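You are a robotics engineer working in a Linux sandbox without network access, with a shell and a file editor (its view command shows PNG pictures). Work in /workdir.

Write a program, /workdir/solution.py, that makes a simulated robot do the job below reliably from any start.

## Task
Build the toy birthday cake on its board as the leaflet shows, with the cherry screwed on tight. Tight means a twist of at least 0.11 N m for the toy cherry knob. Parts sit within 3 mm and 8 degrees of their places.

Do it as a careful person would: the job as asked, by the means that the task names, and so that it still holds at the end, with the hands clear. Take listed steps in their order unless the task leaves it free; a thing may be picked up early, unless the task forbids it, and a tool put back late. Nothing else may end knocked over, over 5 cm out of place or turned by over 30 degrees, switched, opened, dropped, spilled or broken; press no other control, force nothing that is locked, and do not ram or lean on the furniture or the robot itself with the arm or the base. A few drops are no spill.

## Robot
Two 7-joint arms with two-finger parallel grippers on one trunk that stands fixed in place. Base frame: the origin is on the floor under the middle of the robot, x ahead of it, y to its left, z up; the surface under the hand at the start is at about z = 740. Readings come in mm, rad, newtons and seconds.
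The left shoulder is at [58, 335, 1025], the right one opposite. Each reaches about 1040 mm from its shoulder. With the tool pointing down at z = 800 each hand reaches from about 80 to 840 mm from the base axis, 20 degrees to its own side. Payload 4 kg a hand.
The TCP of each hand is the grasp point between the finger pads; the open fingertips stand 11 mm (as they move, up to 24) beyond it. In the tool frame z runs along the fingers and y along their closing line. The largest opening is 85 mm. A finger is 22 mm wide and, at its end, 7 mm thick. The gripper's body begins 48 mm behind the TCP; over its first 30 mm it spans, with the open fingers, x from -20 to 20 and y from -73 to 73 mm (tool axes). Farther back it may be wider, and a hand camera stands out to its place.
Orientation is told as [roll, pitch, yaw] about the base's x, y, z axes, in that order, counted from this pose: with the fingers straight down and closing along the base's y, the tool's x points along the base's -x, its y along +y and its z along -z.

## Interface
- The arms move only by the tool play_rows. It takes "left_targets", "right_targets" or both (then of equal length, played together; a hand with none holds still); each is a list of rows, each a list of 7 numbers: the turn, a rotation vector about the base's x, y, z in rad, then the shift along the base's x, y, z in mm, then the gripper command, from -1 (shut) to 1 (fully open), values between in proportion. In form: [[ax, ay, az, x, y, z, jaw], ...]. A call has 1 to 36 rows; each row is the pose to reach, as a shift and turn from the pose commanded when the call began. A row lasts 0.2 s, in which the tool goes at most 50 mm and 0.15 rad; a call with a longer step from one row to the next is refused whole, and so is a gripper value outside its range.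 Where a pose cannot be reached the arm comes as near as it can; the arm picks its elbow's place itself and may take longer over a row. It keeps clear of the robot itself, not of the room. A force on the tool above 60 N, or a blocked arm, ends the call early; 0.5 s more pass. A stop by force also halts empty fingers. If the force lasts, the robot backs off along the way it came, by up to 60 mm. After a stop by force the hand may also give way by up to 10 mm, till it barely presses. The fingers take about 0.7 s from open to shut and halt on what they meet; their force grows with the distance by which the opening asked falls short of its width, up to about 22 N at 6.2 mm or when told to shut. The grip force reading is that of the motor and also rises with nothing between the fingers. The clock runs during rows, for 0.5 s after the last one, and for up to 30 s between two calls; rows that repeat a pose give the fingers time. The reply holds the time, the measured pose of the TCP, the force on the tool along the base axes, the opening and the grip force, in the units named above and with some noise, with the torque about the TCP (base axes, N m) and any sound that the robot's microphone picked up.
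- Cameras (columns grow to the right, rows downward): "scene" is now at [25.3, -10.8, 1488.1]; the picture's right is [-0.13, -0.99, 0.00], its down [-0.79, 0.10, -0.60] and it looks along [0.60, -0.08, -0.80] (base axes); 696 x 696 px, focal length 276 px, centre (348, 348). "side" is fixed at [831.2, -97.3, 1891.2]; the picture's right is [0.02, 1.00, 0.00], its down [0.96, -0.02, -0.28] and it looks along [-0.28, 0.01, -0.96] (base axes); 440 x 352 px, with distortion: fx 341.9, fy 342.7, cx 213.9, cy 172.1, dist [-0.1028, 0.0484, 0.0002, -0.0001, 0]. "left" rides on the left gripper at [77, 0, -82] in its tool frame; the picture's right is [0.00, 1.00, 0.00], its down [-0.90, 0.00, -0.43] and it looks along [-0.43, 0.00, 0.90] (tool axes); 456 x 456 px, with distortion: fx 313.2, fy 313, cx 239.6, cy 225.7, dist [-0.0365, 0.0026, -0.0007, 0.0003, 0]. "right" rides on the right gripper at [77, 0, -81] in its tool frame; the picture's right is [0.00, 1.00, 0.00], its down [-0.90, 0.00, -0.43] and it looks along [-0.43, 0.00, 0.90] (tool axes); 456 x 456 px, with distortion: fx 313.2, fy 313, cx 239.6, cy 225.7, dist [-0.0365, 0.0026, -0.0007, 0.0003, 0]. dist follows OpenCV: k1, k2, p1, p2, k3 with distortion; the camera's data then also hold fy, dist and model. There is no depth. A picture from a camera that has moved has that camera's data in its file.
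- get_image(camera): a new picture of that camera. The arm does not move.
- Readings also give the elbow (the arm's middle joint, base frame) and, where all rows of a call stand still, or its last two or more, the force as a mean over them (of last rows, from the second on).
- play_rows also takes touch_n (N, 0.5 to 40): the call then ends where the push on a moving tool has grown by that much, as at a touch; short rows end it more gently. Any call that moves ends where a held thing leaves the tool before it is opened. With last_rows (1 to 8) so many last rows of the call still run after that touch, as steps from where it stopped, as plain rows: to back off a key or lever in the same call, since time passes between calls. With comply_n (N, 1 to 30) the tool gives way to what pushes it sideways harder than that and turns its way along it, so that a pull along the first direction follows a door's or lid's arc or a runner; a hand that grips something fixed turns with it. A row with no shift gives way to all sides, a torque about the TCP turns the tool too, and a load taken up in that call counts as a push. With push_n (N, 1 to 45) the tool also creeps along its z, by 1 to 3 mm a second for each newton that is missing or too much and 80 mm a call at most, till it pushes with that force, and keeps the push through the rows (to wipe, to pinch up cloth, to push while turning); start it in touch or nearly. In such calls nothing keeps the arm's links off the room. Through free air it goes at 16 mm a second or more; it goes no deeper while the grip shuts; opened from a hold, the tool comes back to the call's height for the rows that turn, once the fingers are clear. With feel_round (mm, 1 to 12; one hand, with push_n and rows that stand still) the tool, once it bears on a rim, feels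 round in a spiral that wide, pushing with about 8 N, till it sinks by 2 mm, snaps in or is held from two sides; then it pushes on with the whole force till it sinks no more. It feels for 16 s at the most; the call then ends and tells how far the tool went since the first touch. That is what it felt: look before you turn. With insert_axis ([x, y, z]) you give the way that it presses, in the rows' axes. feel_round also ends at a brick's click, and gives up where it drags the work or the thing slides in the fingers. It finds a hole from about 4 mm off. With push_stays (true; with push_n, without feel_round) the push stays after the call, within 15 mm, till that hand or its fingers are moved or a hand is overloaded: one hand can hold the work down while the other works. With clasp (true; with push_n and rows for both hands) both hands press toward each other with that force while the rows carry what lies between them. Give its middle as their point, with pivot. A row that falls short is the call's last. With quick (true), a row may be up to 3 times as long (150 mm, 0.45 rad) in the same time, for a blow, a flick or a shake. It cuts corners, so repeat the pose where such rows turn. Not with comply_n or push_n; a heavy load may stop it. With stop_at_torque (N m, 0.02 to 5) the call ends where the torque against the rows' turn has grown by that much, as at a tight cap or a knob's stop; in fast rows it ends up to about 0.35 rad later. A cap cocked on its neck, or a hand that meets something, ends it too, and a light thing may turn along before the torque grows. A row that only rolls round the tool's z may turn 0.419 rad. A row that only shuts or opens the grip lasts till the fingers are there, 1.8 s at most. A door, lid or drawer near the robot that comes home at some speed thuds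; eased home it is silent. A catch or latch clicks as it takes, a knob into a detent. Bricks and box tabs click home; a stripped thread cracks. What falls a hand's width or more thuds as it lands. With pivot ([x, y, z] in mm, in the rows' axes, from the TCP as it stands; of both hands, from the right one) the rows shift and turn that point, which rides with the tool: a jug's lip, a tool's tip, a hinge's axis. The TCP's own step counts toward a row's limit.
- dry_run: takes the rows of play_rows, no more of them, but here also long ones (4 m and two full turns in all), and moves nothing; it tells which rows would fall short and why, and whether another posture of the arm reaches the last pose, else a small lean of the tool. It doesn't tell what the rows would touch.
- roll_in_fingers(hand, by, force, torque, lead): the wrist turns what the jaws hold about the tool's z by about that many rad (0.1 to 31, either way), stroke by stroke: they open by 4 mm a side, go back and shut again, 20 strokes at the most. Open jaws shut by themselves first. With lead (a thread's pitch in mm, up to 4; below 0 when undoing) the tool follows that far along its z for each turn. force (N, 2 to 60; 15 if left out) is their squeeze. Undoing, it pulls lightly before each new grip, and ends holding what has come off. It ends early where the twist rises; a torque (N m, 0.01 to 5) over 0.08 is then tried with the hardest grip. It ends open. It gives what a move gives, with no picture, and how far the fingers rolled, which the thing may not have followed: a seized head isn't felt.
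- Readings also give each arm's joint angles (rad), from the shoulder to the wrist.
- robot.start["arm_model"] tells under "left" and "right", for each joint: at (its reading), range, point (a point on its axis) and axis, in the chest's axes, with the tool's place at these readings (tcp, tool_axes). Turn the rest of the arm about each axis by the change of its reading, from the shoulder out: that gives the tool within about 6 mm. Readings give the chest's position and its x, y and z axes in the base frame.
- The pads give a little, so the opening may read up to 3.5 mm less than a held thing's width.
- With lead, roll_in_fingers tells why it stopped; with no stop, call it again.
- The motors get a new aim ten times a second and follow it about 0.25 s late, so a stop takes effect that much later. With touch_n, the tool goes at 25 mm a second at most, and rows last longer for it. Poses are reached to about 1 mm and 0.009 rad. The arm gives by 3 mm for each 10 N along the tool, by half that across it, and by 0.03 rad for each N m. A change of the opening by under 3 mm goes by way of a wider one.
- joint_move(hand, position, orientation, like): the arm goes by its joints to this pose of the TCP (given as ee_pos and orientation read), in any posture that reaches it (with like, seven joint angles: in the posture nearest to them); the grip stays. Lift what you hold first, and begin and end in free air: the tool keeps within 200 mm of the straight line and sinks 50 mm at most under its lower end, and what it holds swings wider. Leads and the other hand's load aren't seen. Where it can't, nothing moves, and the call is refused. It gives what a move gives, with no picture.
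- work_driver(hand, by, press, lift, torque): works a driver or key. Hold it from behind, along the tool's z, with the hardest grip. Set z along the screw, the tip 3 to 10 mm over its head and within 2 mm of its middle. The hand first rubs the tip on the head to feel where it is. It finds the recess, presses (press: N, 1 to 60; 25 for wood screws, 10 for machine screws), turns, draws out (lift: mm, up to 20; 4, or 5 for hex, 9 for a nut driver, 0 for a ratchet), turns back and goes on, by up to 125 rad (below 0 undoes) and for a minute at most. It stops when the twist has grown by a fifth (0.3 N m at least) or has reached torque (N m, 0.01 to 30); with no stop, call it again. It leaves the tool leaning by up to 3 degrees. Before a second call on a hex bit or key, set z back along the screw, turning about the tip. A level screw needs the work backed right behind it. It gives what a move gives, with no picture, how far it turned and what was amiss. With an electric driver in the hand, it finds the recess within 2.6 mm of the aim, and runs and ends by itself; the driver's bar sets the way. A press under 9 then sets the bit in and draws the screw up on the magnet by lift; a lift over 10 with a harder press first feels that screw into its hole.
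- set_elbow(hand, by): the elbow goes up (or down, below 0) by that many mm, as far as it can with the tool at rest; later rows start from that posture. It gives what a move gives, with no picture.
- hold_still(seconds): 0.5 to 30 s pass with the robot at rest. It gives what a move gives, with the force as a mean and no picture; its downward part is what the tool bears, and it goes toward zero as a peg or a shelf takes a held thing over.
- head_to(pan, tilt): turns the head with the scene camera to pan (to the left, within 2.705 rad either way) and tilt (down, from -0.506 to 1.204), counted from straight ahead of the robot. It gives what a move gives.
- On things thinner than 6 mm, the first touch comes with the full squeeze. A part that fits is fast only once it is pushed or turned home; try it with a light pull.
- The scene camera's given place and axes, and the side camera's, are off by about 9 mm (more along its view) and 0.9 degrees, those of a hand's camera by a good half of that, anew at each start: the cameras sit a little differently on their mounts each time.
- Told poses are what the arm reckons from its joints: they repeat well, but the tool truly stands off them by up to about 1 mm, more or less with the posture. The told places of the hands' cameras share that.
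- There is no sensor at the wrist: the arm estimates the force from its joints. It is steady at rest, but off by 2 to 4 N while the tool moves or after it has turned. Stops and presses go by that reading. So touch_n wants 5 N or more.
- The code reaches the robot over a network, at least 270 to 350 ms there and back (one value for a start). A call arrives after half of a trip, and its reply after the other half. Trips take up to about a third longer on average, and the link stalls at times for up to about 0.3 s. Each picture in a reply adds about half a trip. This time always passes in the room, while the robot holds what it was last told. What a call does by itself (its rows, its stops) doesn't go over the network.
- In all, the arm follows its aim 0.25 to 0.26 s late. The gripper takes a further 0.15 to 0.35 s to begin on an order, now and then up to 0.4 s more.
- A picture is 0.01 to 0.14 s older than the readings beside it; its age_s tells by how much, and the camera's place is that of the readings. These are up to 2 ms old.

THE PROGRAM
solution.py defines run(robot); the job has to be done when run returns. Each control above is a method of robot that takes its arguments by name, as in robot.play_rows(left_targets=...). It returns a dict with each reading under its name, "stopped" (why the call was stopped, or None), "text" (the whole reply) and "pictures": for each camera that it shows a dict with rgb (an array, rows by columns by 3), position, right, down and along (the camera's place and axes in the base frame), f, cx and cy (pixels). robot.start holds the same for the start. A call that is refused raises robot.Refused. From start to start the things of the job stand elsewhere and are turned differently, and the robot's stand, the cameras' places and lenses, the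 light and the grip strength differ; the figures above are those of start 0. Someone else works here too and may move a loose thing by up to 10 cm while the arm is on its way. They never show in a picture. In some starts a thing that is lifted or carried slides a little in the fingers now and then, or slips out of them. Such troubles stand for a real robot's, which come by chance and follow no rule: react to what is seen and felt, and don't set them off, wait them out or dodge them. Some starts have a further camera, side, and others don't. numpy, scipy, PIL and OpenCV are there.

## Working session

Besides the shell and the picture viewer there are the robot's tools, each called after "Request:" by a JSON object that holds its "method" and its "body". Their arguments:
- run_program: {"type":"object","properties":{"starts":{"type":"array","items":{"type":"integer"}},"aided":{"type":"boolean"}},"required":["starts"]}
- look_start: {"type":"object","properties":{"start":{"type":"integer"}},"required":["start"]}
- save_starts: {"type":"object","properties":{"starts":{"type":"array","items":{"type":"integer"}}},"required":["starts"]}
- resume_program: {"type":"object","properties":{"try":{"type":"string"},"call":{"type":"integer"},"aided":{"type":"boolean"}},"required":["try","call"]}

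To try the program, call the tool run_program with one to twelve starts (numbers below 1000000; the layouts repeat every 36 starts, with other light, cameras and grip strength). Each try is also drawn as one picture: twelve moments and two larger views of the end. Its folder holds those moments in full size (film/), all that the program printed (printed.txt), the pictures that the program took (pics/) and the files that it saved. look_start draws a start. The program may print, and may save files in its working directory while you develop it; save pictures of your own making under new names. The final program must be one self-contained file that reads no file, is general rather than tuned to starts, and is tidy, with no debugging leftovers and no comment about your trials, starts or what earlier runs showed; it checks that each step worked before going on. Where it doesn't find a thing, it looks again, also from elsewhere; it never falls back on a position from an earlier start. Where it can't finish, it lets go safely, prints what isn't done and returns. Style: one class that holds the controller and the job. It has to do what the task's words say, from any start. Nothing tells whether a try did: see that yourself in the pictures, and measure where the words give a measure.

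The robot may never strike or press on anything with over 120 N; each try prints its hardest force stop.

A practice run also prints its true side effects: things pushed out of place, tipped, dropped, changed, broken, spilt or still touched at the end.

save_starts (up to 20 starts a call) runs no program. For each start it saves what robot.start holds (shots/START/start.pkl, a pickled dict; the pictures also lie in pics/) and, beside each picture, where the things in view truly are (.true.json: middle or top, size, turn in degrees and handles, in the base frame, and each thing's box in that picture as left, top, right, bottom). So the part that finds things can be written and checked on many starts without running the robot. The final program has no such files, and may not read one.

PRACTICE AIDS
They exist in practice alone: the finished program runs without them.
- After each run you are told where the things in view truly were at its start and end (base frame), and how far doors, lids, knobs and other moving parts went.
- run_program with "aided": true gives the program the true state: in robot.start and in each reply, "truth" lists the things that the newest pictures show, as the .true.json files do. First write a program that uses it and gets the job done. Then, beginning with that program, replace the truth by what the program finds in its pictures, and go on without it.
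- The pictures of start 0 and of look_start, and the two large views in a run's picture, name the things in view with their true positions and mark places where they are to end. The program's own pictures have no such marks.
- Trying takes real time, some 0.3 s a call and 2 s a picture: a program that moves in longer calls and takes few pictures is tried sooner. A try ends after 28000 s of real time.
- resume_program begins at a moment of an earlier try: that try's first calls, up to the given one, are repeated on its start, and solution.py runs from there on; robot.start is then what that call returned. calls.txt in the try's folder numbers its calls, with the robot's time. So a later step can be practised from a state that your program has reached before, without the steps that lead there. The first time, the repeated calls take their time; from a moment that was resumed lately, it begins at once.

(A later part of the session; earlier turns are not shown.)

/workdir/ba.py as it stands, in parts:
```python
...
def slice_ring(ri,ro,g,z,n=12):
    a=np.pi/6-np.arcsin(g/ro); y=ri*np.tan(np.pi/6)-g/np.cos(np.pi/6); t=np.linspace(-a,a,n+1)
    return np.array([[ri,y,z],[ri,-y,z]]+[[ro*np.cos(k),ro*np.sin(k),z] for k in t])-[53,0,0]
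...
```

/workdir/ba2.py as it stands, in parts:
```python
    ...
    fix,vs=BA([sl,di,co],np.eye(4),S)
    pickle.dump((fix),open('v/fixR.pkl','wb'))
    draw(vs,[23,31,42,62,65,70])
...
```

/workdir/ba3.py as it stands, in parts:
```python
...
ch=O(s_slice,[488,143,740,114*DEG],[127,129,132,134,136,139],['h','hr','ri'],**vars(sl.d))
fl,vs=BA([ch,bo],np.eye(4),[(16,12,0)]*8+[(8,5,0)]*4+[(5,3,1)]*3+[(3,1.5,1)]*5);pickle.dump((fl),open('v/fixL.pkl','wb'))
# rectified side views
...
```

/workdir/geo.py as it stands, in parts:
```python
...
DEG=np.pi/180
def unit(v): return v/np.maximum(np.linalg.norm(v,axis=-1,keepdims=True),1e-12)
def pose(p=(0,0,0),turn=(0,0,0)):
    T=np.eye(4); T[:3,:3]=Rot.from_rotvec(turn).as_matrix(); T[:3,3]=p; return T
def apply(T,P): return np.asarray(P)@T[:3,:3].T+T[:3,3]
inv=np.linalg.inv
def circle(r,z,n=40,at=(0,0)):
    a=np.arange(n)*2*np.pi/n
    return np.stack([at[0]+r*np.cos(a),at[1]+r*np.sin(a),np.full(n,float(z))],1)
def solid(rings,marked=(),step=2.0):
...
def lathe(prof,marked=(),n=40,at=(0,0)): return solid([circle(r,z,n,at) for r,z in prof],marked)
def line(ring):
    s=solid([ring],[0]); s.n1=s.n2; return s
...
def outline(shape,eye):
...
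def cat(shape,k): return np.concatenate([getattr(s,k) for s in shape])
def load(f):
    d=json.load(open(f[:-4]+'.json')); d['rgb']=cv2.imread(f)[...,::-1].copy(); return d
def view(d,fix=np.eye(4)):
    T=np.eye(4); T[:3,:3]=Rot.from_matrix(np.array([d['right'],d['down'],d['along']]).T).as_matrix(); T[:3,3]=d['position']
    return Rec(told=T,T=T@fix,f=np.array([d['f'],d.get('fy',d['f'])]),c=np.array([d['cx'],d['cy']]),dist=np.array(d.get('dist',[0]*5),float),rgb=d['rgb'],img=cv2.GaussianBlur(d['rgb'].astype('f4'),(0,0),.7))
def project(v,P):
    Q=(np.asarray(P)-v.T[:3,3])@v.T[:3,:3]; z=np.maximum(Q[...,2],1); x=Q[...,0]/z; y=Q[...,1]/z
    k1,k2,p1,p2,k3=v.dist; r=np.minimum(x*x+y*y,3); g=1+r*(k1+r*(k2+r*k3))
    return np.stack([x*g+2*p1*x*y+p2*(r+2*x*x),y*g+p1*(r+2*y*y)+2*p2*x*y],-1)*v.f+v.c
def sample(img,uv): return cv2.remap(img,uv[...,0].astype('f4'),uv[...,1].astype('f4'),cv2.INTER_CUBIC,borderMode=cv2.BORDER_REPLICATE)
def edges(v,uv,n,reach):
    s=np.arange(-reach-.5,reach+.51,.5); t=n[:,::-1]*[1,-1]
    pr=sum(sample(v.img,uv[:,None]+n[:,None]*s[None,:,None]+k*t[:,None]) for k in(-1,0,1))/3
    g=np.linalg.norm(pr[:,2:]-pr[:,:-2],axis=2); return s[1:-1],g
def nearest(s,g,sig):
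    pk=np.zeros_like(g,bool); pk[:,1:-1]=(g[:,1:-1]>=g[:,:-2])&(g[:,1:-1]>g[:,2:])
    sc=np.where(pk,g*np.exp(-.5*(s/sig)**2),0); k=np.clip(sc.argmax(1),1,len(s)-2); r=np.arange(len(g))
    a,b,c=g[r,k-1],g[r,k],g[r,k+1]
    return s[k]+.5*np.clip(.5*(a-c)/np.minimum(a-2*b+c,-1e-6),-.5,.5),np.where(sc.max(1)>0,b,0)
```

View /workdir/v/a.png

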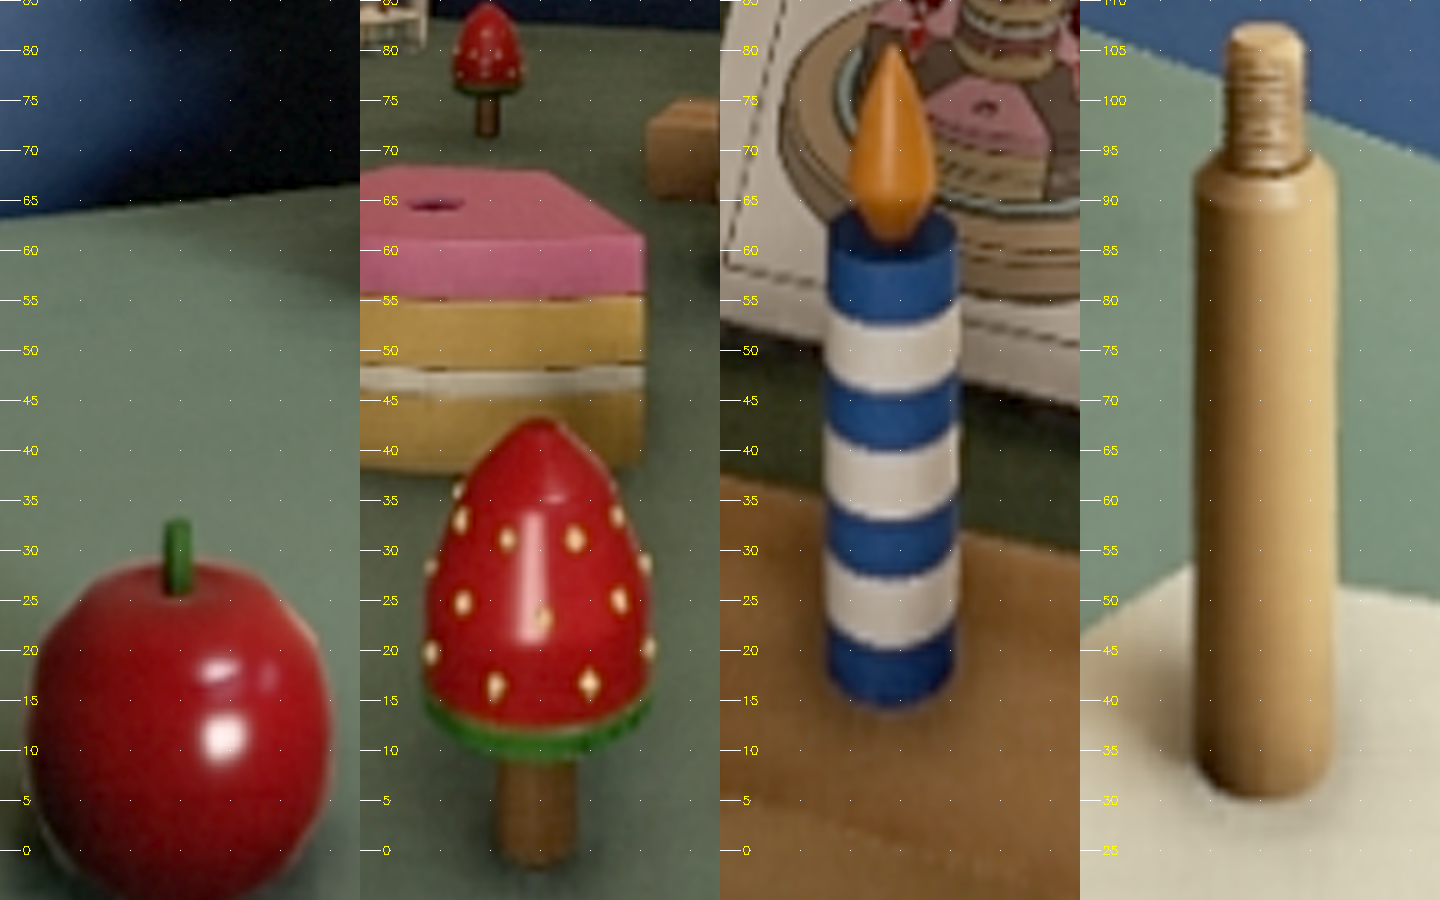

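View /workdir/v/b.png

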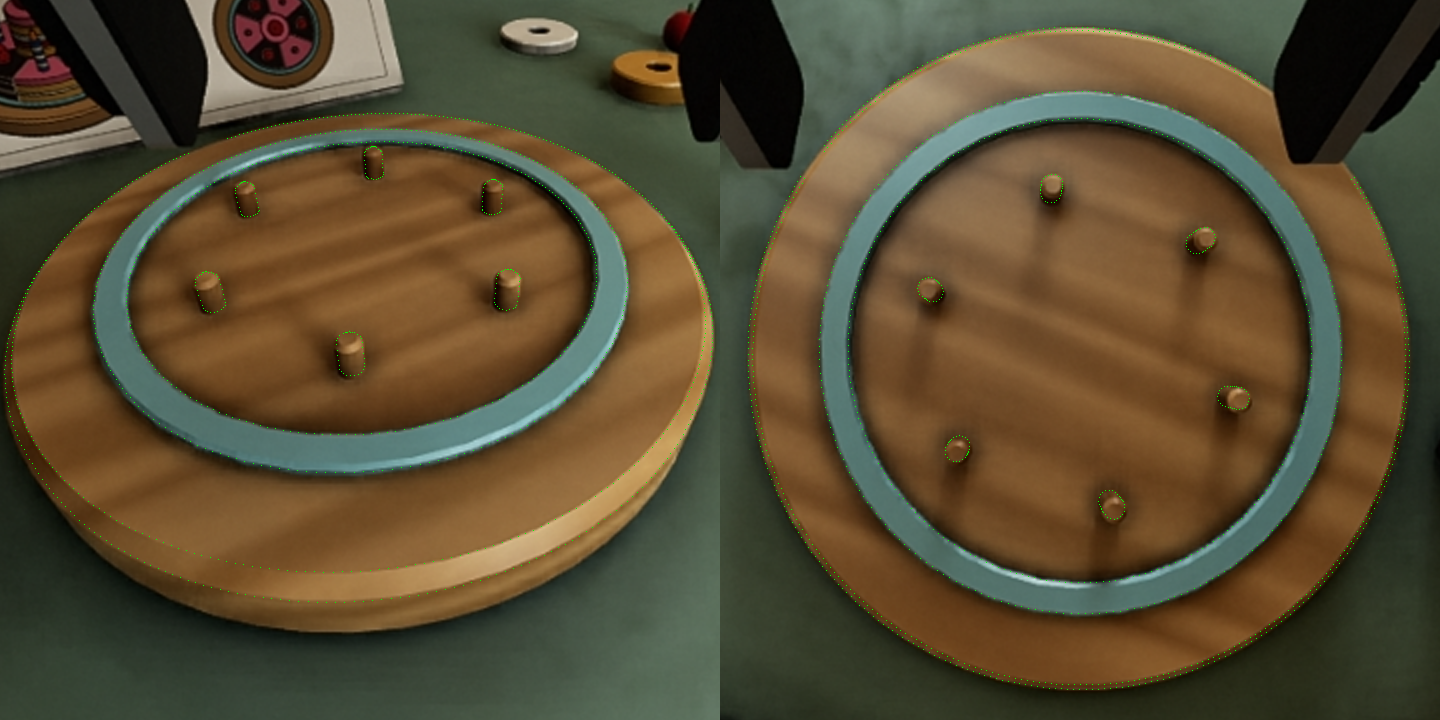

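```bash
cd /workdir; cat > t.py <<'E'
import cv2,numpy as np,pickle
from geo import *
ims=[]
for f in('runs/004_start0/pics/031_right.png','runs/004_start0/pics/177_left.png','shots/13/pics/000_right.png'):
    im=cv2.imread(f)[265:430][::-1,::-1]; ims.append(cv2.resize((255*(im/255)**.5).astype('u1'),None,fx=2.6,fy=2.6,interpolation=cv2.INTER_CUBIC))
cv2.imwrite('v/a.png',np.vstack(ims))
np.set_printoptions(suppress=True,precision=4)
for h in('left','right'):
  L=[]
  for s in range(36):
    d=pickle.load(open(f'shots/{s}/start.pkl','rb')); p=d['pictures'][h]; v=view(p)
    T=np.eye(4); T[:3,:3]=Rot.from_euler('xyz',d[h+'_orientation']).as_matrix()@np.diag([-1,1,-1]); T[:3,3]=d[h+'_ee_pos']
    M=inv(T)@v.told; L.append([*M[:3,3],*M[:3,2],M[0,0],p['cx'],p['cy'],p['dist'][0],*d[h+'_orientation'],*d[h+'_joint angles']])
  print(np.mean(L,0),np.std(L,0),np.min(L,0)[-10:],np.max(L,0)[-10:],sep='\n')
E
python3 t.py
```

```text
[ 76.9949  -0.1012 -81.8334  -0.4302   0.       0.9027  -0.0002 239.6
 225.7     -0.0365  -0.0002  -0.0005   0.0009  -0.025    0.4062  -0.3208
   1.5073   0.1951   1.4228   1.2627]
[0.8119 0.3164 0.8118 0.001  0.0011 0.0005 0.0012 0.     0.     0.
 0.0007 0.001  0.0011 0.7763 0.2691 1.0217 0.0857 0.3823 0.0917 2.2682]
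[-0.002 -0.002 -0.002 -0.894 -0.801 -1.473  1.326 -0.527  1.23  -2.833]
[0.002 0.002 0.003 2.45  0.749 1.564 1.641 0.801 1.655 2.834]
[ 76.935   -0.0062 -81.8134  -0.4302  -0.0001   0.9027  -0.0001 239.6
 225.7     -0.0365   0.0004  -0.0004   0.0003  -0.0262   0.4752  -0.6639
   1.4014   0.286    1.3977   2.3284]
[0.3346 0.2247 0.2013 0.0008 0.001  0.0004 0.0012 0.     0.     0.
 0.0015 0.0012 0.0015 0.3658 0.1059 0.3446 0.096  0.1603 0.0699 0.8125]
[-0.002 -0.002 -0.004 -0.899  0.319 -1.566  1.204  0.024  1.258 -2.471]
[ 0.004  0.002  0.005  0.712  0.675 -0.073  1.606  0.674  1.585  2.597]
```

View /workdir/v/a.png

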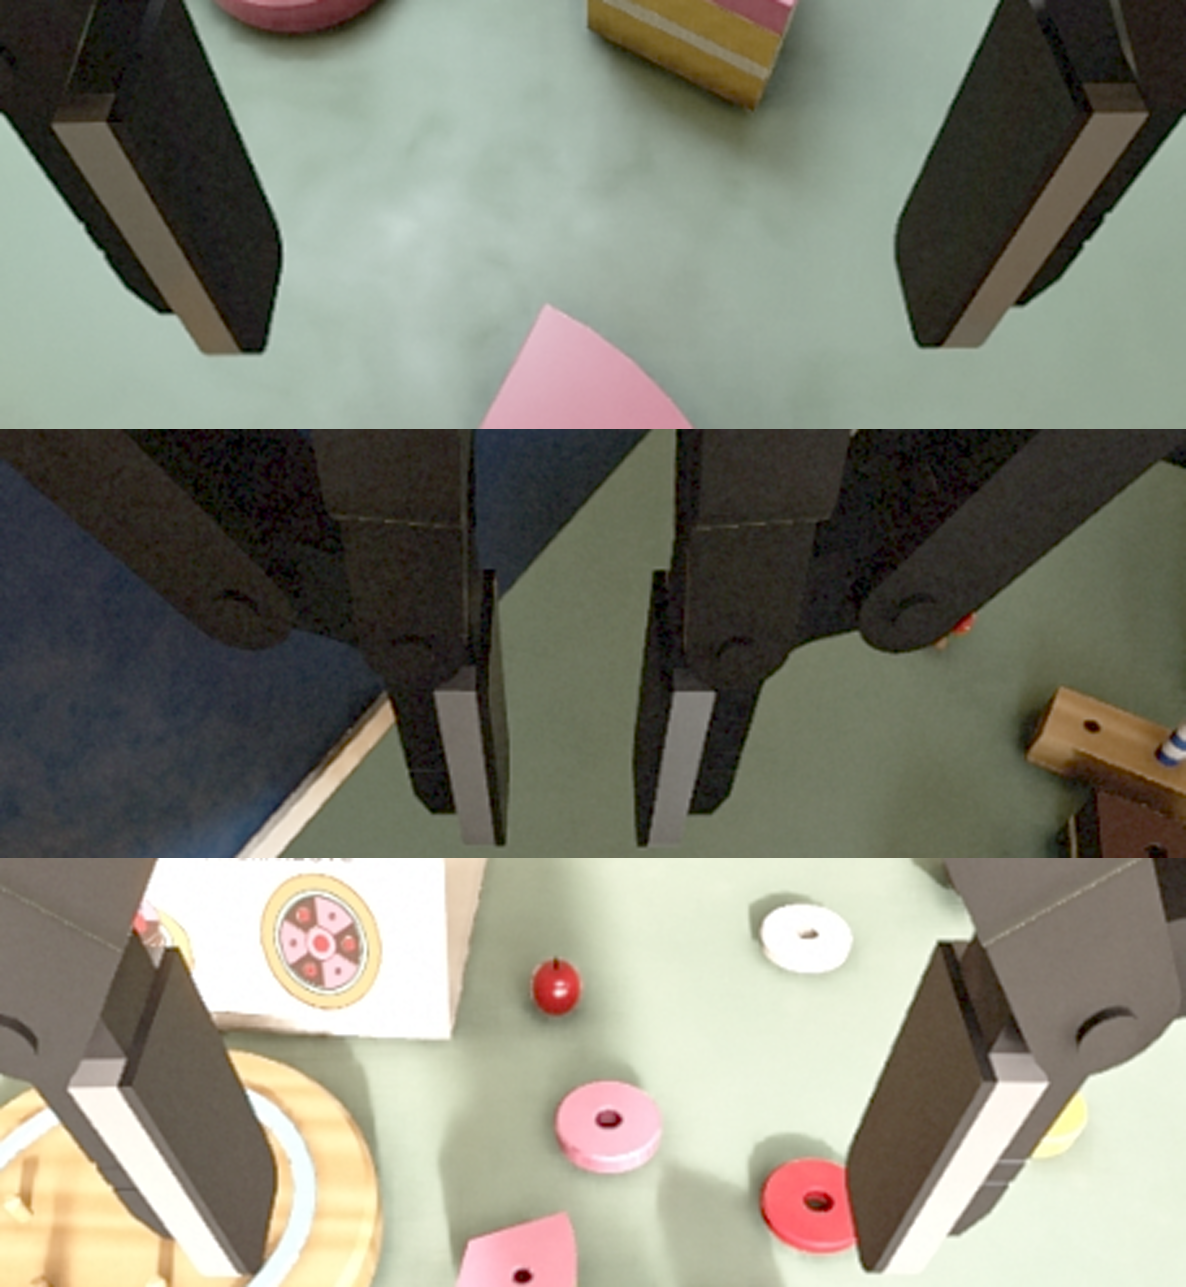

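```bash
cd /workdir; cat > ba4.py <<'E'
from ba import *
from ba2 import draw
np.set_printoptions(suppress=True)
al=np.array([-.4302,0,.9027]); MOUNT=np.eye(4); MOUNT[:3,:3]=np.array([[0,1,0],np.cross(unit(al),[0,1,0]),unit(al)]).T; MOUNT[:3,3]=[77,0,-81.8]
def box(x0,x1,y0,y1,z0,z1,m=()): return solid([[[x0,y0,z],[x1,y0,z],[x1,y1,z],[x0,y1,z]] for z in(z0,z1)],m)
def s_pads(d):
    a=box(-d.w,d.w,d.y,d.y+d.t,d.z-d.l,d.z); b=box(-d.w,d.w,-d.y-d.t,-d.y,d.z-d.l,d.z)
    for s in(a,b):
        keep=s.pts[:,2]>d.z-d.l+3
        for k in('pts','tan','n1','n2','marked','len'): setattr(s,k,getattr(s,k)[keep])
    return [a,b]
def s_board(d):
    s=[lathe([(d.r,d.h-8),(d.r,d.h-d.c),(d.r-d.c,d.h)],[2],n=120),line(circle(d.ri,d.rh,120)),lathe([(d.ro,d.h),(d.ro,d.rh2)],n=120)]+[lathe([(d.pr,d.h),(d.pr,d.ph-d.pc),(d.pr-d.pc,d.ph)],n=20,at=d.pd*np.array([np.cos(k*np.pi/3),np.sin(k*np.pi/3)])) for k in range(6)]
    s[2].body=False; return s
def s_top(d): return [solid([slice_ring(d.ri,d.ro,d.g,z) for z in(0,d.h)],[1]),line(circle(d.hr,d.h-.5,20))]
F=lambda **d:Rec(**{k:float(v) for k,v in d.items()})
kinds=dict(pink=(s_top,F(ri=25.5,ro=76.2,g=0,h=36,hr=5),['h']),choc=(s_top,F(ri=25.5,ro=76.2,g=0,h=36,hr=5),['h','hr']),core=(s_core,F(a=25.3,h=35,pr=7,ph=94,pc=2,sr=4,sh=106,sc=1),['pc']),
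 board=(s_board,F(r=116,h=31,c=3,ri=79,ro=88.5,rh=33.5,rh2=34.7,pr=3.8,ph=43,pc=1.5,pd=53.6),[]),pads=(s_pads,F(w=11,y=42.6,t=7.5,z=11,l=37.5),['l']))
for h in(9,12,14): kinds['d%d'%h]=(s_disc,F(r=28,h=h,c=1.5,hr=8),['h','c'])
for g in(64,42,21): kinds['pads%d'%g]=(s_pads,F(w=11,y=g/2+.15,t=7.5,z=-32.3+np.sqrt(57.15**2-(g/2-4.9)**2),l=37.5),['l','w'])
objs=[]
for t in json.load(open('shots/0/pics/000_scene.true.json'))['things']:
    c=np.array(t['centre'][:2]); y=t['yaw']*DEG
    if 'slice' in t['name']: objs.append(Rec(k=t['name'][:4],p=np.r_[c+2.5*np.array([np.cos(y),np.sin(y)]),740,y]))
    if 'disc' in t['name']: objs.append(Rec(k='d%d'%t['size'][2],p=np.r_[c,740,0]))
objs+=[Rec(k='core',p=np.array([659,-561,740,30*DEG])),Rec(k='board',p=np.array([619.5,-50,740,30*DEG]))]
for o in objs: o.p0=o.p.copy()
views={}
for f in sorted(glob.glob(run+'*_[lr]*.png')):
    n=f.split('/')[-1][:-4]; v=views[n]=view(load(f)); v.h=n[4:]; v.pad={97:'pads64',99:'pads42',101:'pads21',173:'pads64',175:'pads42',177:'pads21',104:None,179:None}.get(int(n[:3]),'pads'); v.f0=v.f.copy(); v.pert=np.zeros(6)
fix={'left':pickle.load(open('v/fixL.pkl','rb')),'right':pickle.load(open('v/fixR.pkl','rb'))}; fs={'left':1.,'right':1.}
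FREEF=int(sys.argv[1])
for reach,sig,freed in [(8,5,0)]*3+[(5,3,1)]*3+[(3,1.5,1)]*6:
    cols=[(h,i) for h in fix for i in range(7)]+[(n,i) for n in views for i in range(6)]+[(id(o),k) for o in objs for k in range(3)]+[(k,a) for k in kinds for a in vars(kinds[k][1])]
    ix={c:i for i,c in enumerate(cols)}; H=np.zeros((len(cols),)*2); b=np.zeros(len(cols)); st={}
    for k,(f,d,fx) in kinds.items():
        sh=f(d); P=cat(sh,'pts'); Tn=cat(sh,'tan'); L=cat(sh,'len'); dP={}
        for a in vars(d):
            d2=Rec(**vars(d)); setattr(d2,a,getattr(d2,a)+1e-6); dP[a]=(cat(f(d2),'pts')-P)/1e-6
        for n,v in views.items():
          v.T=T0=v.told@pose(v.pert[:3],v.pert[3:])@fix[v.h]; v.f=v.f0*fs[v.h]; pad=k.startswith('pads')
          if pad: v.T=T0=v.told@fix[v.h]
          for o in([None] if v.pad==k else [o for o in objs if o.k==k]):
            T=v.told@inv(MOUNT) if pad else pose(o.p[:3],[0,0,o.p[3]])
            if not pad:
                c=project(v,o.p[:3])
                if (c<0).any() or (c>455).any() or (o.p[:3]-v.T[:3,3])@v.T[:3,2]<50: continue
            i=outline(sh,apply(inv(T),v.T[:3,3])); W=apply(T,P[i]); uv=project(v,W)
            ok=(uv>4).all(1)&(uv<451).all(1)&(pad|~((uv[:,1]>270)&((abs(uv[:,0]-228)>90)|(v.pad!='pads'))))&(pad|(P[i,2]>3)&((k!='board')|(P[i,2]>26))); i=i[ok];W=W[ok];uv=uv[ok]
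            if len(i)<15: continue
            tt=project(v,W+.01*Tn[i]@T[:3,:3].T)-uv; nn=unit(tt)[:,::-1]*[1,-1]
            s,g=edges(v,uv,nn,reach); r,a=nearest(s,g,sig)
            w=np.minimum(a/12,1)/(1+(r/(sig*.5))**2)*np.minimum(1,np.linalg.norm(tt,axis=1)*100*L[i]/3)*(.3 if k=='pads' else 1)
            J={}; dd=lambda dW:((project(v,W+dW*1e-3)-uv)*nn).sum(1)*1e3
            if not pad:
                J[id(o),0]=dd(np.eye(3)[0]); J[id(o),1]=dd(np.eye(3)[1]); J[id(o),2]=dd(np.cross([0,0,1],W-o.p[:3]))
            for a in dP: J[k,a]=dd(dP[a][i]@T[:3,:3].T)
            for a in range(6):
                e=np.eye(6)[a]*1e-5; v.T=T0@pose(e[:3],e[3:]); J[v.h,a]=((project(v,W)-uv)*nn).sum(1)/1e-5
                if not pad: J[n,a]=J[v.h,a]
            v.T=T0; J[v.h,6]=((uv-v.c)*nn).sum(1); q=[ix[c] for c in J]; J=np.array(list(J.values())).T
            H[np.ix_(q,q)]+=J.T@(J*w[:,None]); b[q]+=J.T@(w*r); st.setdefault(k,[]).append(np.median(abs(r)))
            if pad: v.dbg=uv
    for c,i in ix.items():
        if c[0] in fix: H[i,i]+=.01 if c[1]<3 else 1000 if c[1]<6 or FREEF else 1e14
        elif c[0] in views: k=30 if c[1]<3 else 30*400**2; H[i,i]+=k; b[i]-=k*views[c[0]].pert[c[1]]
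        elif c[0] in kinds: H[i,i]+=.5 if freed and c[1] not in kinds[c[0]][2] else 1e9
        else: H[i,i]+=.01 if c[1]<2 else 100
    x=np.linalg.solve(H,b); X=lambda a,n:np.array([x[ix[a,k]] for k in range(n)])
    for h in fix: e=X(h,7); fix[h]=fix[h]@pose(e[:3],e[3:6]); fs[h]+=e[6]
    for n,v in views.items(): v.pert+=X(n,6)
    for o in objs: o.p[[0,1,3]]+=X(id(o),3)
    for k,(f,d,fx) in kinds.items():
        for a in vars(d): setattr(d,a,getattr(d,a)+x[ix[k,a]])
for h in fix: print(h,fix[h][:3,3].round(2),(Rot.from_matrix(fix[h][:3,:3]).as_rotvec()/DEG).round(2),fs[h])
for k,(f,d,fx) in kinds.items(): print(k,{k:round(float(v),2) for k,v in vars(d).items()},np.median(st[k]).round(2),len(st[k]))
print(' '.join(o.k+str(((o.p-o.p0)/[1,1,1,DEG])[[0,1]].round(1)) for o in objs)); print('pert',np.std([v.pert for v in views.values()],0)/[1,1,1,DEG,DEG,DEG])
if not FREEF: pickle.dump(fix,open('v/fix0.pkl','wb'))
E
python3 ba4.py 0 & python3 ba4.py 1 > v/o1.txt; wait; head -7 v/o1.txt
```

```text
left [ 1.53 -3.64 -8.9 ] [-0.37  0.01 -0.22] 0.9999999994403409
right [ 3.06 -0.68  6.76] [0.53 0.48 0.43] 0.9999999998167703
pink {'ri': 26.65, 'ro': 76.3, 'g': 0.8, 'h': 36.0, 'hr': 5.0} 0.17 45
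choc {'ri': 26.7, 'ro': 76.3, 'g': 0.93, 'h': 36.0, 'hr': 5.0} 0.24 42
core {'a': 25.09, 'h': 35.97, 'pr': 6.94, 'ph': 93.34, 'pc': 2.0, 'sr': 4.01, 'sh': 106.05, 'sc': 1.53} 0.21 10
board {'r': 114.91, 'h': 30.25, 'c': 3.87, 'ri': 77.58, 'ro': 87.23, 'rh': 32.85, 'rh2': 33.85, 'pr': 3.88, 'ph': 40.62, 'pc': 0.34, 'pd': 53.0} 0.28 19
pads {'w': 9.62, 'y': 42.17, 't': 8.3, 'z': 9.78, 'l': 37.5} 0.19 57
d9 {'r': 28.0, 'h': 9.0, 'c': 1.5, 'hr': 7.86} 0.23 21
d12 {'r': 27.69, 'h': 12.0, 'c': 1.5, 'hr': 7.82} 0.25 15
d14 {'r': 28.09, 'h': 14.0, 'c': 1.5, 'hr': 7.75} 0.21 28
pads64 {'w': 11.0, 'y': 32.27, 't': 6.63, 'z': 18.15, 'l': 37.5} 0.11 2
pads42 {'w': 11.0, 'y': 21.23, 't': 6.63, 'z': 22.29, 'l': 37.5} 0.1 2
pads21 {'w': 11.0, 'y': 10.72, 't': 6.59, 'z': 24.84, 'l': 37.5} 0.13 2
choc[-0.4 -0.8] pink[-0.3 -1.4] choc[-2.2  1.2] pink[ 0.1 -0.6] choc[-0.9 -0.6] pink[0.2 0.7] d14[-0.  -0.7] d9[ 0.3 -0.2] d9[ 0.6 -0.9] d14[-0.1 -0.1] d12[-0.8 -0.4] core[-0.1  0. ] board[-0.  -0.1]
pert [0.18234286 0.14784816 0.11305561 0.01506835 0.01564027 0.0069162 ]
left [ 1.52 -3.66 -9.  ] [-0.37  0.01 -0.22] 1.0002898318248405
right [ 3.05 -0.7   6.54] [0.52 0.49 0.43] 1.0011325313897448
pink {'ri': 26.65, 'ro': 76.31, 'g': 0.79, 'h': 36.0, 'hr': 5.0} 0.16 45
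choc {'ri': 26.68, 'ro': 76.3, 'g': 0.92, 'h': 36.0, 'hr': 5.0} 0.24 42
core {'a': 25.09, 'h': 35.97, 'pr': 6.94, 'ph': 93.32, 'pc': 2.0, 'sr': 4.02, 'sh': 106.04, 'sc': 1.54} 0.2 10
board {'r': 114.91, 'h': 30.26, 'c': 3.86, 'ri': 77.58, 'ro': 87.23, 'rh': 32.86, 'rh2': 33.86, 'pr': 3.88, 'ph': 40.64, 'pc': 0.34, 'pd': 53.0} 0.28 19
pads {'w': 9.63, 'y': 42.19, 't': 8.31, 'z': 9.76, 'l': 37.5} 0.19 57
```

```bash
cd /workdir; sed -i "s/pads=(s_pads,F(w=11,y=42.6,t=7.5,z=11,l=37.5),\['l'\])/pads=(s_pads,F(w=11,y=42.7,t=6.6,z=11.3,l=37.5),['l','w'])/; s/^fix={'left':pickle.load.*; fs=/fix=pickle.load(open('v\/fix0.pkl','rb')); fs=/; s/ri=25.5,ro=76.2,g=0,/ri=26.6,ro=76.2,g=.8,/g; s/F(r=116,h=31,c=3,ri=79,ro=88.5,rh=33.5,rh2=34.7,pr=3.8,ph=43,pc=1.5,pd=53.6),\[\]/F(r=115,h=30,c=4,ri=77.6,ro=87.3,rh=33.5,rh2=34,pr=4,ph=42,pc=1.5,pd=53),['pc']/; s/t=7.5/t=6.6/; s/\[(8,5,0)\]\*3+\[(5,3,1)\]\*3/[(6,3,0)]*3/" ba4.py; cat >> ba4.py <<'E'
ims=[]
for n in('031_right','177_left'):
    v=views[n]; sc=3; im=cv2.resize((255*(v.rgb[...,::-1]/255)**.5).astype('u1'),None,fx=sc,fy=sc,interpolation=cv2.INTER_CUBIC)
    for u in v.dbg: cv2.circle(im,tuple(((u+.5)*sc-.5).round().astype(int)),1,(0,0,255),-1)
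    ims.append(im[280*sc:410*sc][::-1,::-1])
cv2.imwrite('v/a.png',np.vstack(ims))
E
python3 ba4.py 0
```

```text
left [ 1.54 -3.61 -8.85] [-0.37  0.01 -0.21] 0.9999999997534177
right [ 3.05 -0.74  6.81] [0.52 0.49 0.44] 1.0000000000760179
pink {'ri': 26.61, 'ro': 76.3, 'g': 0.82, 'h': 36.0, 'hr': 5.0} 0.17 45
choc {'ri': 26.97, 'ro': 76.56, 'g': 1.12, 'h': 36.0, 'hr': 5.0} 0.24 42
core {'a': 25.09, 'h': 35.92, 'pr': 6.9, 'ph': 94.12, 'pc': 2.0, 'sr': 3.89, 'sh': 105.99, 'sc': 1.35} 0.19 10
board {'r': 114.91, 'h': 30.24, 'c': 3.9, 'ri': 77.55, 'ro': 87.25, 'rh': 32.84, 'rh2': 33.81, 'pr': 3.91, 'ph': 41.81, 'pc': 1.5, 'pd': 53.01} 0.27 19
pads {'w': 11.0, 'y': 42.83, 't': 6.61, 'z': 11.26, 'l': 37.5} 0.12 57
d9 {'r': 27.98, 'h': 9.0, 'c': 1.5, 'hr': 7.89} 0.22 21
d12 {'r': 27.77, 'h': 12.0, 'c': 1.5, 'hr': 7.82} 0.28 15
d14 {'r': 28.08, 'h': 14.0, 'c': 1.5, 'hr': 7.91} 0.24 28
pads64 {'w': 11.0, 'y': 32.27, 't': 6.63, 'z': 18.2, 'l': 37.5} 0.11 2
pads42 {'w': 11.0, 'y': 21.23, 't': 6.63, 'z': 22.33, 'l': 37.5} 0.08 2
pads21 {'w': 11.0, 'y': 10.72, 't': 6.59, 'z': 25.15, 'l': 37.5} 0.13 2
choc[-0.3 -1. ] pink[-0.2 -1.4] choc[-2.5  1.3] pink[ 0.1 -0.6] choc[-0.8 -0.9] pink[0.2 0.7] d14[ 0.1 -0.7] d9[ 0.3 -0.2] d9[ 0.6 -1. ] d14[-0.1 -0.1] d12[-0.8 -0.3] core[-0.1  0. ] board[-0.  -0.1]
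pert [0.17441906 0.15076903 0.11407439 0.01507097 0.01568428 0.006567  ]
```

View /workdir/v/a.png

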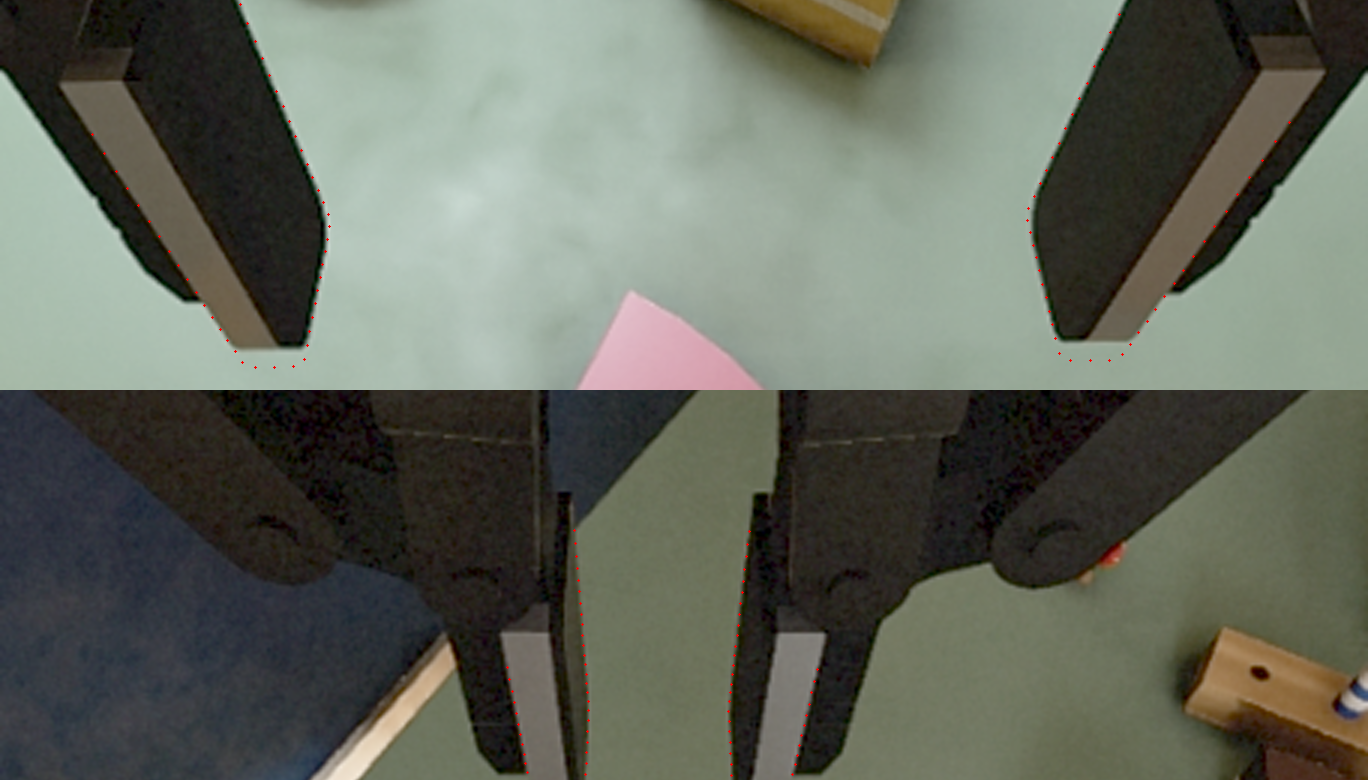

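```bash
cd /workdir; python3 - <<'E'
s=open('ba4.py').read()
a=s.index('def s_pads'); b=s.index('def s_board')
s=s[:a]+'''def s_pads(d):
    out=[]
    for y0 in(d.y,-d.y-d.t):
        s=solid([[[-w,y0,z],[w,y0,z],[w,y0+d.t,z],[-w,y0+d.t,z]] for w,z in((d.w,d.z-d.l),(d.w,d.z-d.c),(d.w-d.c*.293,d.z-d.c*.293),(d.w-d.c,d.z))])
        keep=(s.pts[:,2]>d.z-d.l+.1)|(s.pts[:,0]>10.9)
        for k in('pts','tan','n1','n2','marked','len'): setattr(s,k,getattr(s,k)[keep])
        out.append(s)
    return out
def s_berry(d): return [lathe([(d.pr,0),(d.pr,14)],n=20),lathe([(d.r0,d.z0),(d.r1,21),(d.r2,29),(d.r3,36),(d.r4,40),(1.5,d.h)],n=32)]
def s_cherry(d): return [lathe([(d.r0,0),(d.r1,5),(d.r2,12),(d.r3,19),(d.r4,24),(6,d.h)],n=40)]
def s_candle(d): return [lathe([(d.r,d.z0),(d.r,d.z1)],n=24),lathe([(2,d.z1),(d.fr,d.fz),(.5,d.h)],n=20)]
'''+s[b:]
s=s.replace("F(w=11,y=42.7,t=6.6,z=11.3,l=37.5),['l','w'])","F(w=11,y=42.8,t=6.6,z=11.3,l=34,c=5),['w']),berry=(s_berry,F(pr=4,r0=11,z0=14,r1=11,r2=9.6,r3=6.5,r4=3.5,h=42),[]),cherry=(s_cherry,F(r0=10,r1=13.5,r2=15,r3=13.8,r4=9.5,h=26),['r0']),candle=(s_candle,F(r=6.5,z0=18,z1=62,fr=4.3,fz=68,h=80),[])").replace("l=37.5),['l','w'])","l=34,c=5),['w'])")
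s=s.replace("objs+=[","objs+=[Rec(k='berry',p=np.array([468,275,740,0.])),Rec(k='berry',p=np.array([682,134,740,0.])),Rec(k='candle',p=np.array([747,194,740,0.])),Rec(k='candle',p=np.array([746,274,740,0.])),Rec(k='cherry',p=np.array([759,-369,740,0.])),")
s=s[:s.index('ims=[]')]
open('ba4.py','w').write(s)
E
python3 ba4.py 0 | grep -E 'pads|berry|cherry|candle|left|right' | head -9 &
cat > cs.py <<'E'
from geo import *
import pickle
from PIL import Image,ImageDraw
im=Image.new('RGB',(1400,700),'gray'); dr=ImageDraw.Draw(im)
col=dict(chocolate='black',pink='magenta',sponge='yellow',jam='red',cream='white',icing='pink',berry='orange',core='cyan')
S={};tabs=[]
for s in range(36):
    d=pickle.load(open(f'shots/{s}/start.pkl','rb'))
    for h in('left','right'):
        v=view(d['pictures'][h]); L=np.log(cv2.GaussianBlur(v.rgb.astype('f4'),(0,0),1)+8); A=np.stack([L[...,0]-L[...,1],L[...,2]-L[...,1],L[...,1]],-1)
        g=(A[...,0]+A[...,1]<-.08)&(A[...,0]<0.02)&(A[...,1]<.08); t=np.median(A[g],0); tabs.append(t); A-=t
        th=json.load(open(f'shots/{s}/pics/000_{h}.true.json'))['things']
        pts=[]
        for o in th:
            k=[c for c in col if c in o['name']]
            if not k or 'box' not in o: continue
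            k=k[0]; r,z={'berry':(3,765),'core':(20,776)}.get(k,(17,o['foot_top_z'][1]))
            pts.append((k,circle(r,z,20,o['centre'][:2])))
        for i in range(12):
            p=np.r_[np.random.uniform(350,750),v.T[1,3]+np.random.uniform(-200,200),740]
            if all(np.hypot(*(p-o['centre'])[:2])>70 for o in th) and abs(p[1])<560: pts.append(('tab',circle(1,740,3,p[:2])))
        for k,P in pts:
            uv=project(v,P)
            if (uv<0).any() or (uv>455).any() or (uv[:,1].max()>270 and abs(uv[:,0]-235).max()>100): continue
            c=np.median(sample(A,uv[None])[0],0); S.setdefault(k,[]).append(c)
            for x,y in((150+c[0]*250,200-c[1]*350),(850+c[0]*250,250-c[2]*150)): dr.ellipse([x-2,y-2,x+2,y+2],fill=col.get(k,'green'))
for k in S: print(k,len(S[k]),np.percentile(S[k],[0,3,50,97,100],axis=0).T.round(2).tolist())
print(np.percentile(tabs,[0,50,100],axis=0).T.round(2))
for a in np.arange(0,2.1,.5): dr.text((150+a*250,680),str(a)); dr.text((850+a*250,680),str(a))
for a in np.arange(-2.5,1.1,.5): dr.text((5,200-a*350),str(a)); dr.text((705,250-a*150),str(a))
im.save('v/a.png')
E
python3 cs.py | sed 's/\(\.[0-9][0-9]\)[0-9]*/\1/g'; wait
```

```text
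chocolate 103 [[0.18, 0.35, 0.72, 0.89, 0.99], [-0.29, -0.25, -0.07, 0.15, 0.23], [-2.42, -2.09, -1.55, -0.99, 0.05]]
pink 85 [[0.28, 0.53, 0.82, 1.02, 1.06], [0.26, 0.31, 0.38, 0.43, 0.44], [-0.78, -0.49, -0.17, 0.22, 0.52]]
berry 68 [[0.07, 0.31, 1.54, 2.06, 2.16], [-0.37, -0.31, -0.02, 0.22, 0.53], [-1.94, -1.91, -1.07, -0.26, -0.19]]
tab 456 [[-0.15, -0.04, 0.0, 0.55, 2.31], [-0.52, -0.43, -0.01, 0.1, 0.26], [-2.35, -0.78, 0.0, 0.36, 0.83]]
cream 17 [[0.06, 0.11, 0.21, 0.26, 0.26], [0.02, 0.03, 0.1, 0.15, 0.15], [-0.08, -0.05, 0.48, 0.69, 0.73]]
sponge 38 [[0.06, 0.3, 0.45, 0.58, 0.59], [-0.84, -0.82, -0.73, -0.49, -0.33], [-0.25, -0.16, 0.16, 0.35, 0.36]]
icing 17 [[0.51, 0.56, 0.81, 0.97, 0.98], [0.3, 0.3, 0.37, 0.39, 0.39], [-0.58, -0.53, -0.19, -0.01, -0.0]]
core 17 [[0.17, 0.18, 0.22, 0.27, 0.27], [-0.05, -0.02, 0.04, 0.11, 0.14], [-0.03, 0.02, 0.39, 0.67, 0.73]]
jam 14 [[1.19, 1.19, 1.67, 1.99, 2.04], [0.17, 0.17, 0.22, 0.27, 0.27], [-1.66, -1.65, -1.39, -0.7, -0.61]]
[[-0.28 -0.18 -0.04]
 [-0.37 -0.19 -0.08]
 [ 4.25  4.76  5.48]]
left [ 1.52 -3.62 -8.85] [-0.37  0.01 -0.22] 0.9999999999126141
right [ 3.05 -0.75  6.81] [0.51 0.49 0.44] 1.000000000361907
pads {'w': 11.0, 'y': 42.81, 't': 6.66, 'z': 11.35, 'l': 34.0, 'c': 4.61} 0.1 57
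berry {'pr': 3.89, 'r0': 10.98, 'z0': 15.74, 'r1': 11.39, 'r2': 10.21, 'r3': 7.32, 'r4': 4.73, 'h': 42.31} 0.35 24
cherry {'r0': 10.0, 'r1': 13.06, 'r2': 14.89, 'r3': 13.63, 'r4': 9.93, 'h': 24.48} 0.23 11
candle {'r': 6.46, 'z0': 20.04, 'z1': 62.04, 'fr': 4.56, 'fz': 67.64, 'h': 80.88} 0.32 19
pads64 {'w': 11.0, 'y': 32.25, 't': 6.67, 'z': 18.32, 'l': 34.0, 'c': 4.47} 0.07 2
pads42 {'w': 11.0, 'y': 21.22, 't': 6.65, 'z': 22.57, 'l': 34.0, 'c': 4.53} 0.09 2
pads21 {'w': 11.0, 'y': 10.69, 't': 6.63, 'z': 24.42, 'l': 34.0, 'c': 4.37} 0.1 2
```

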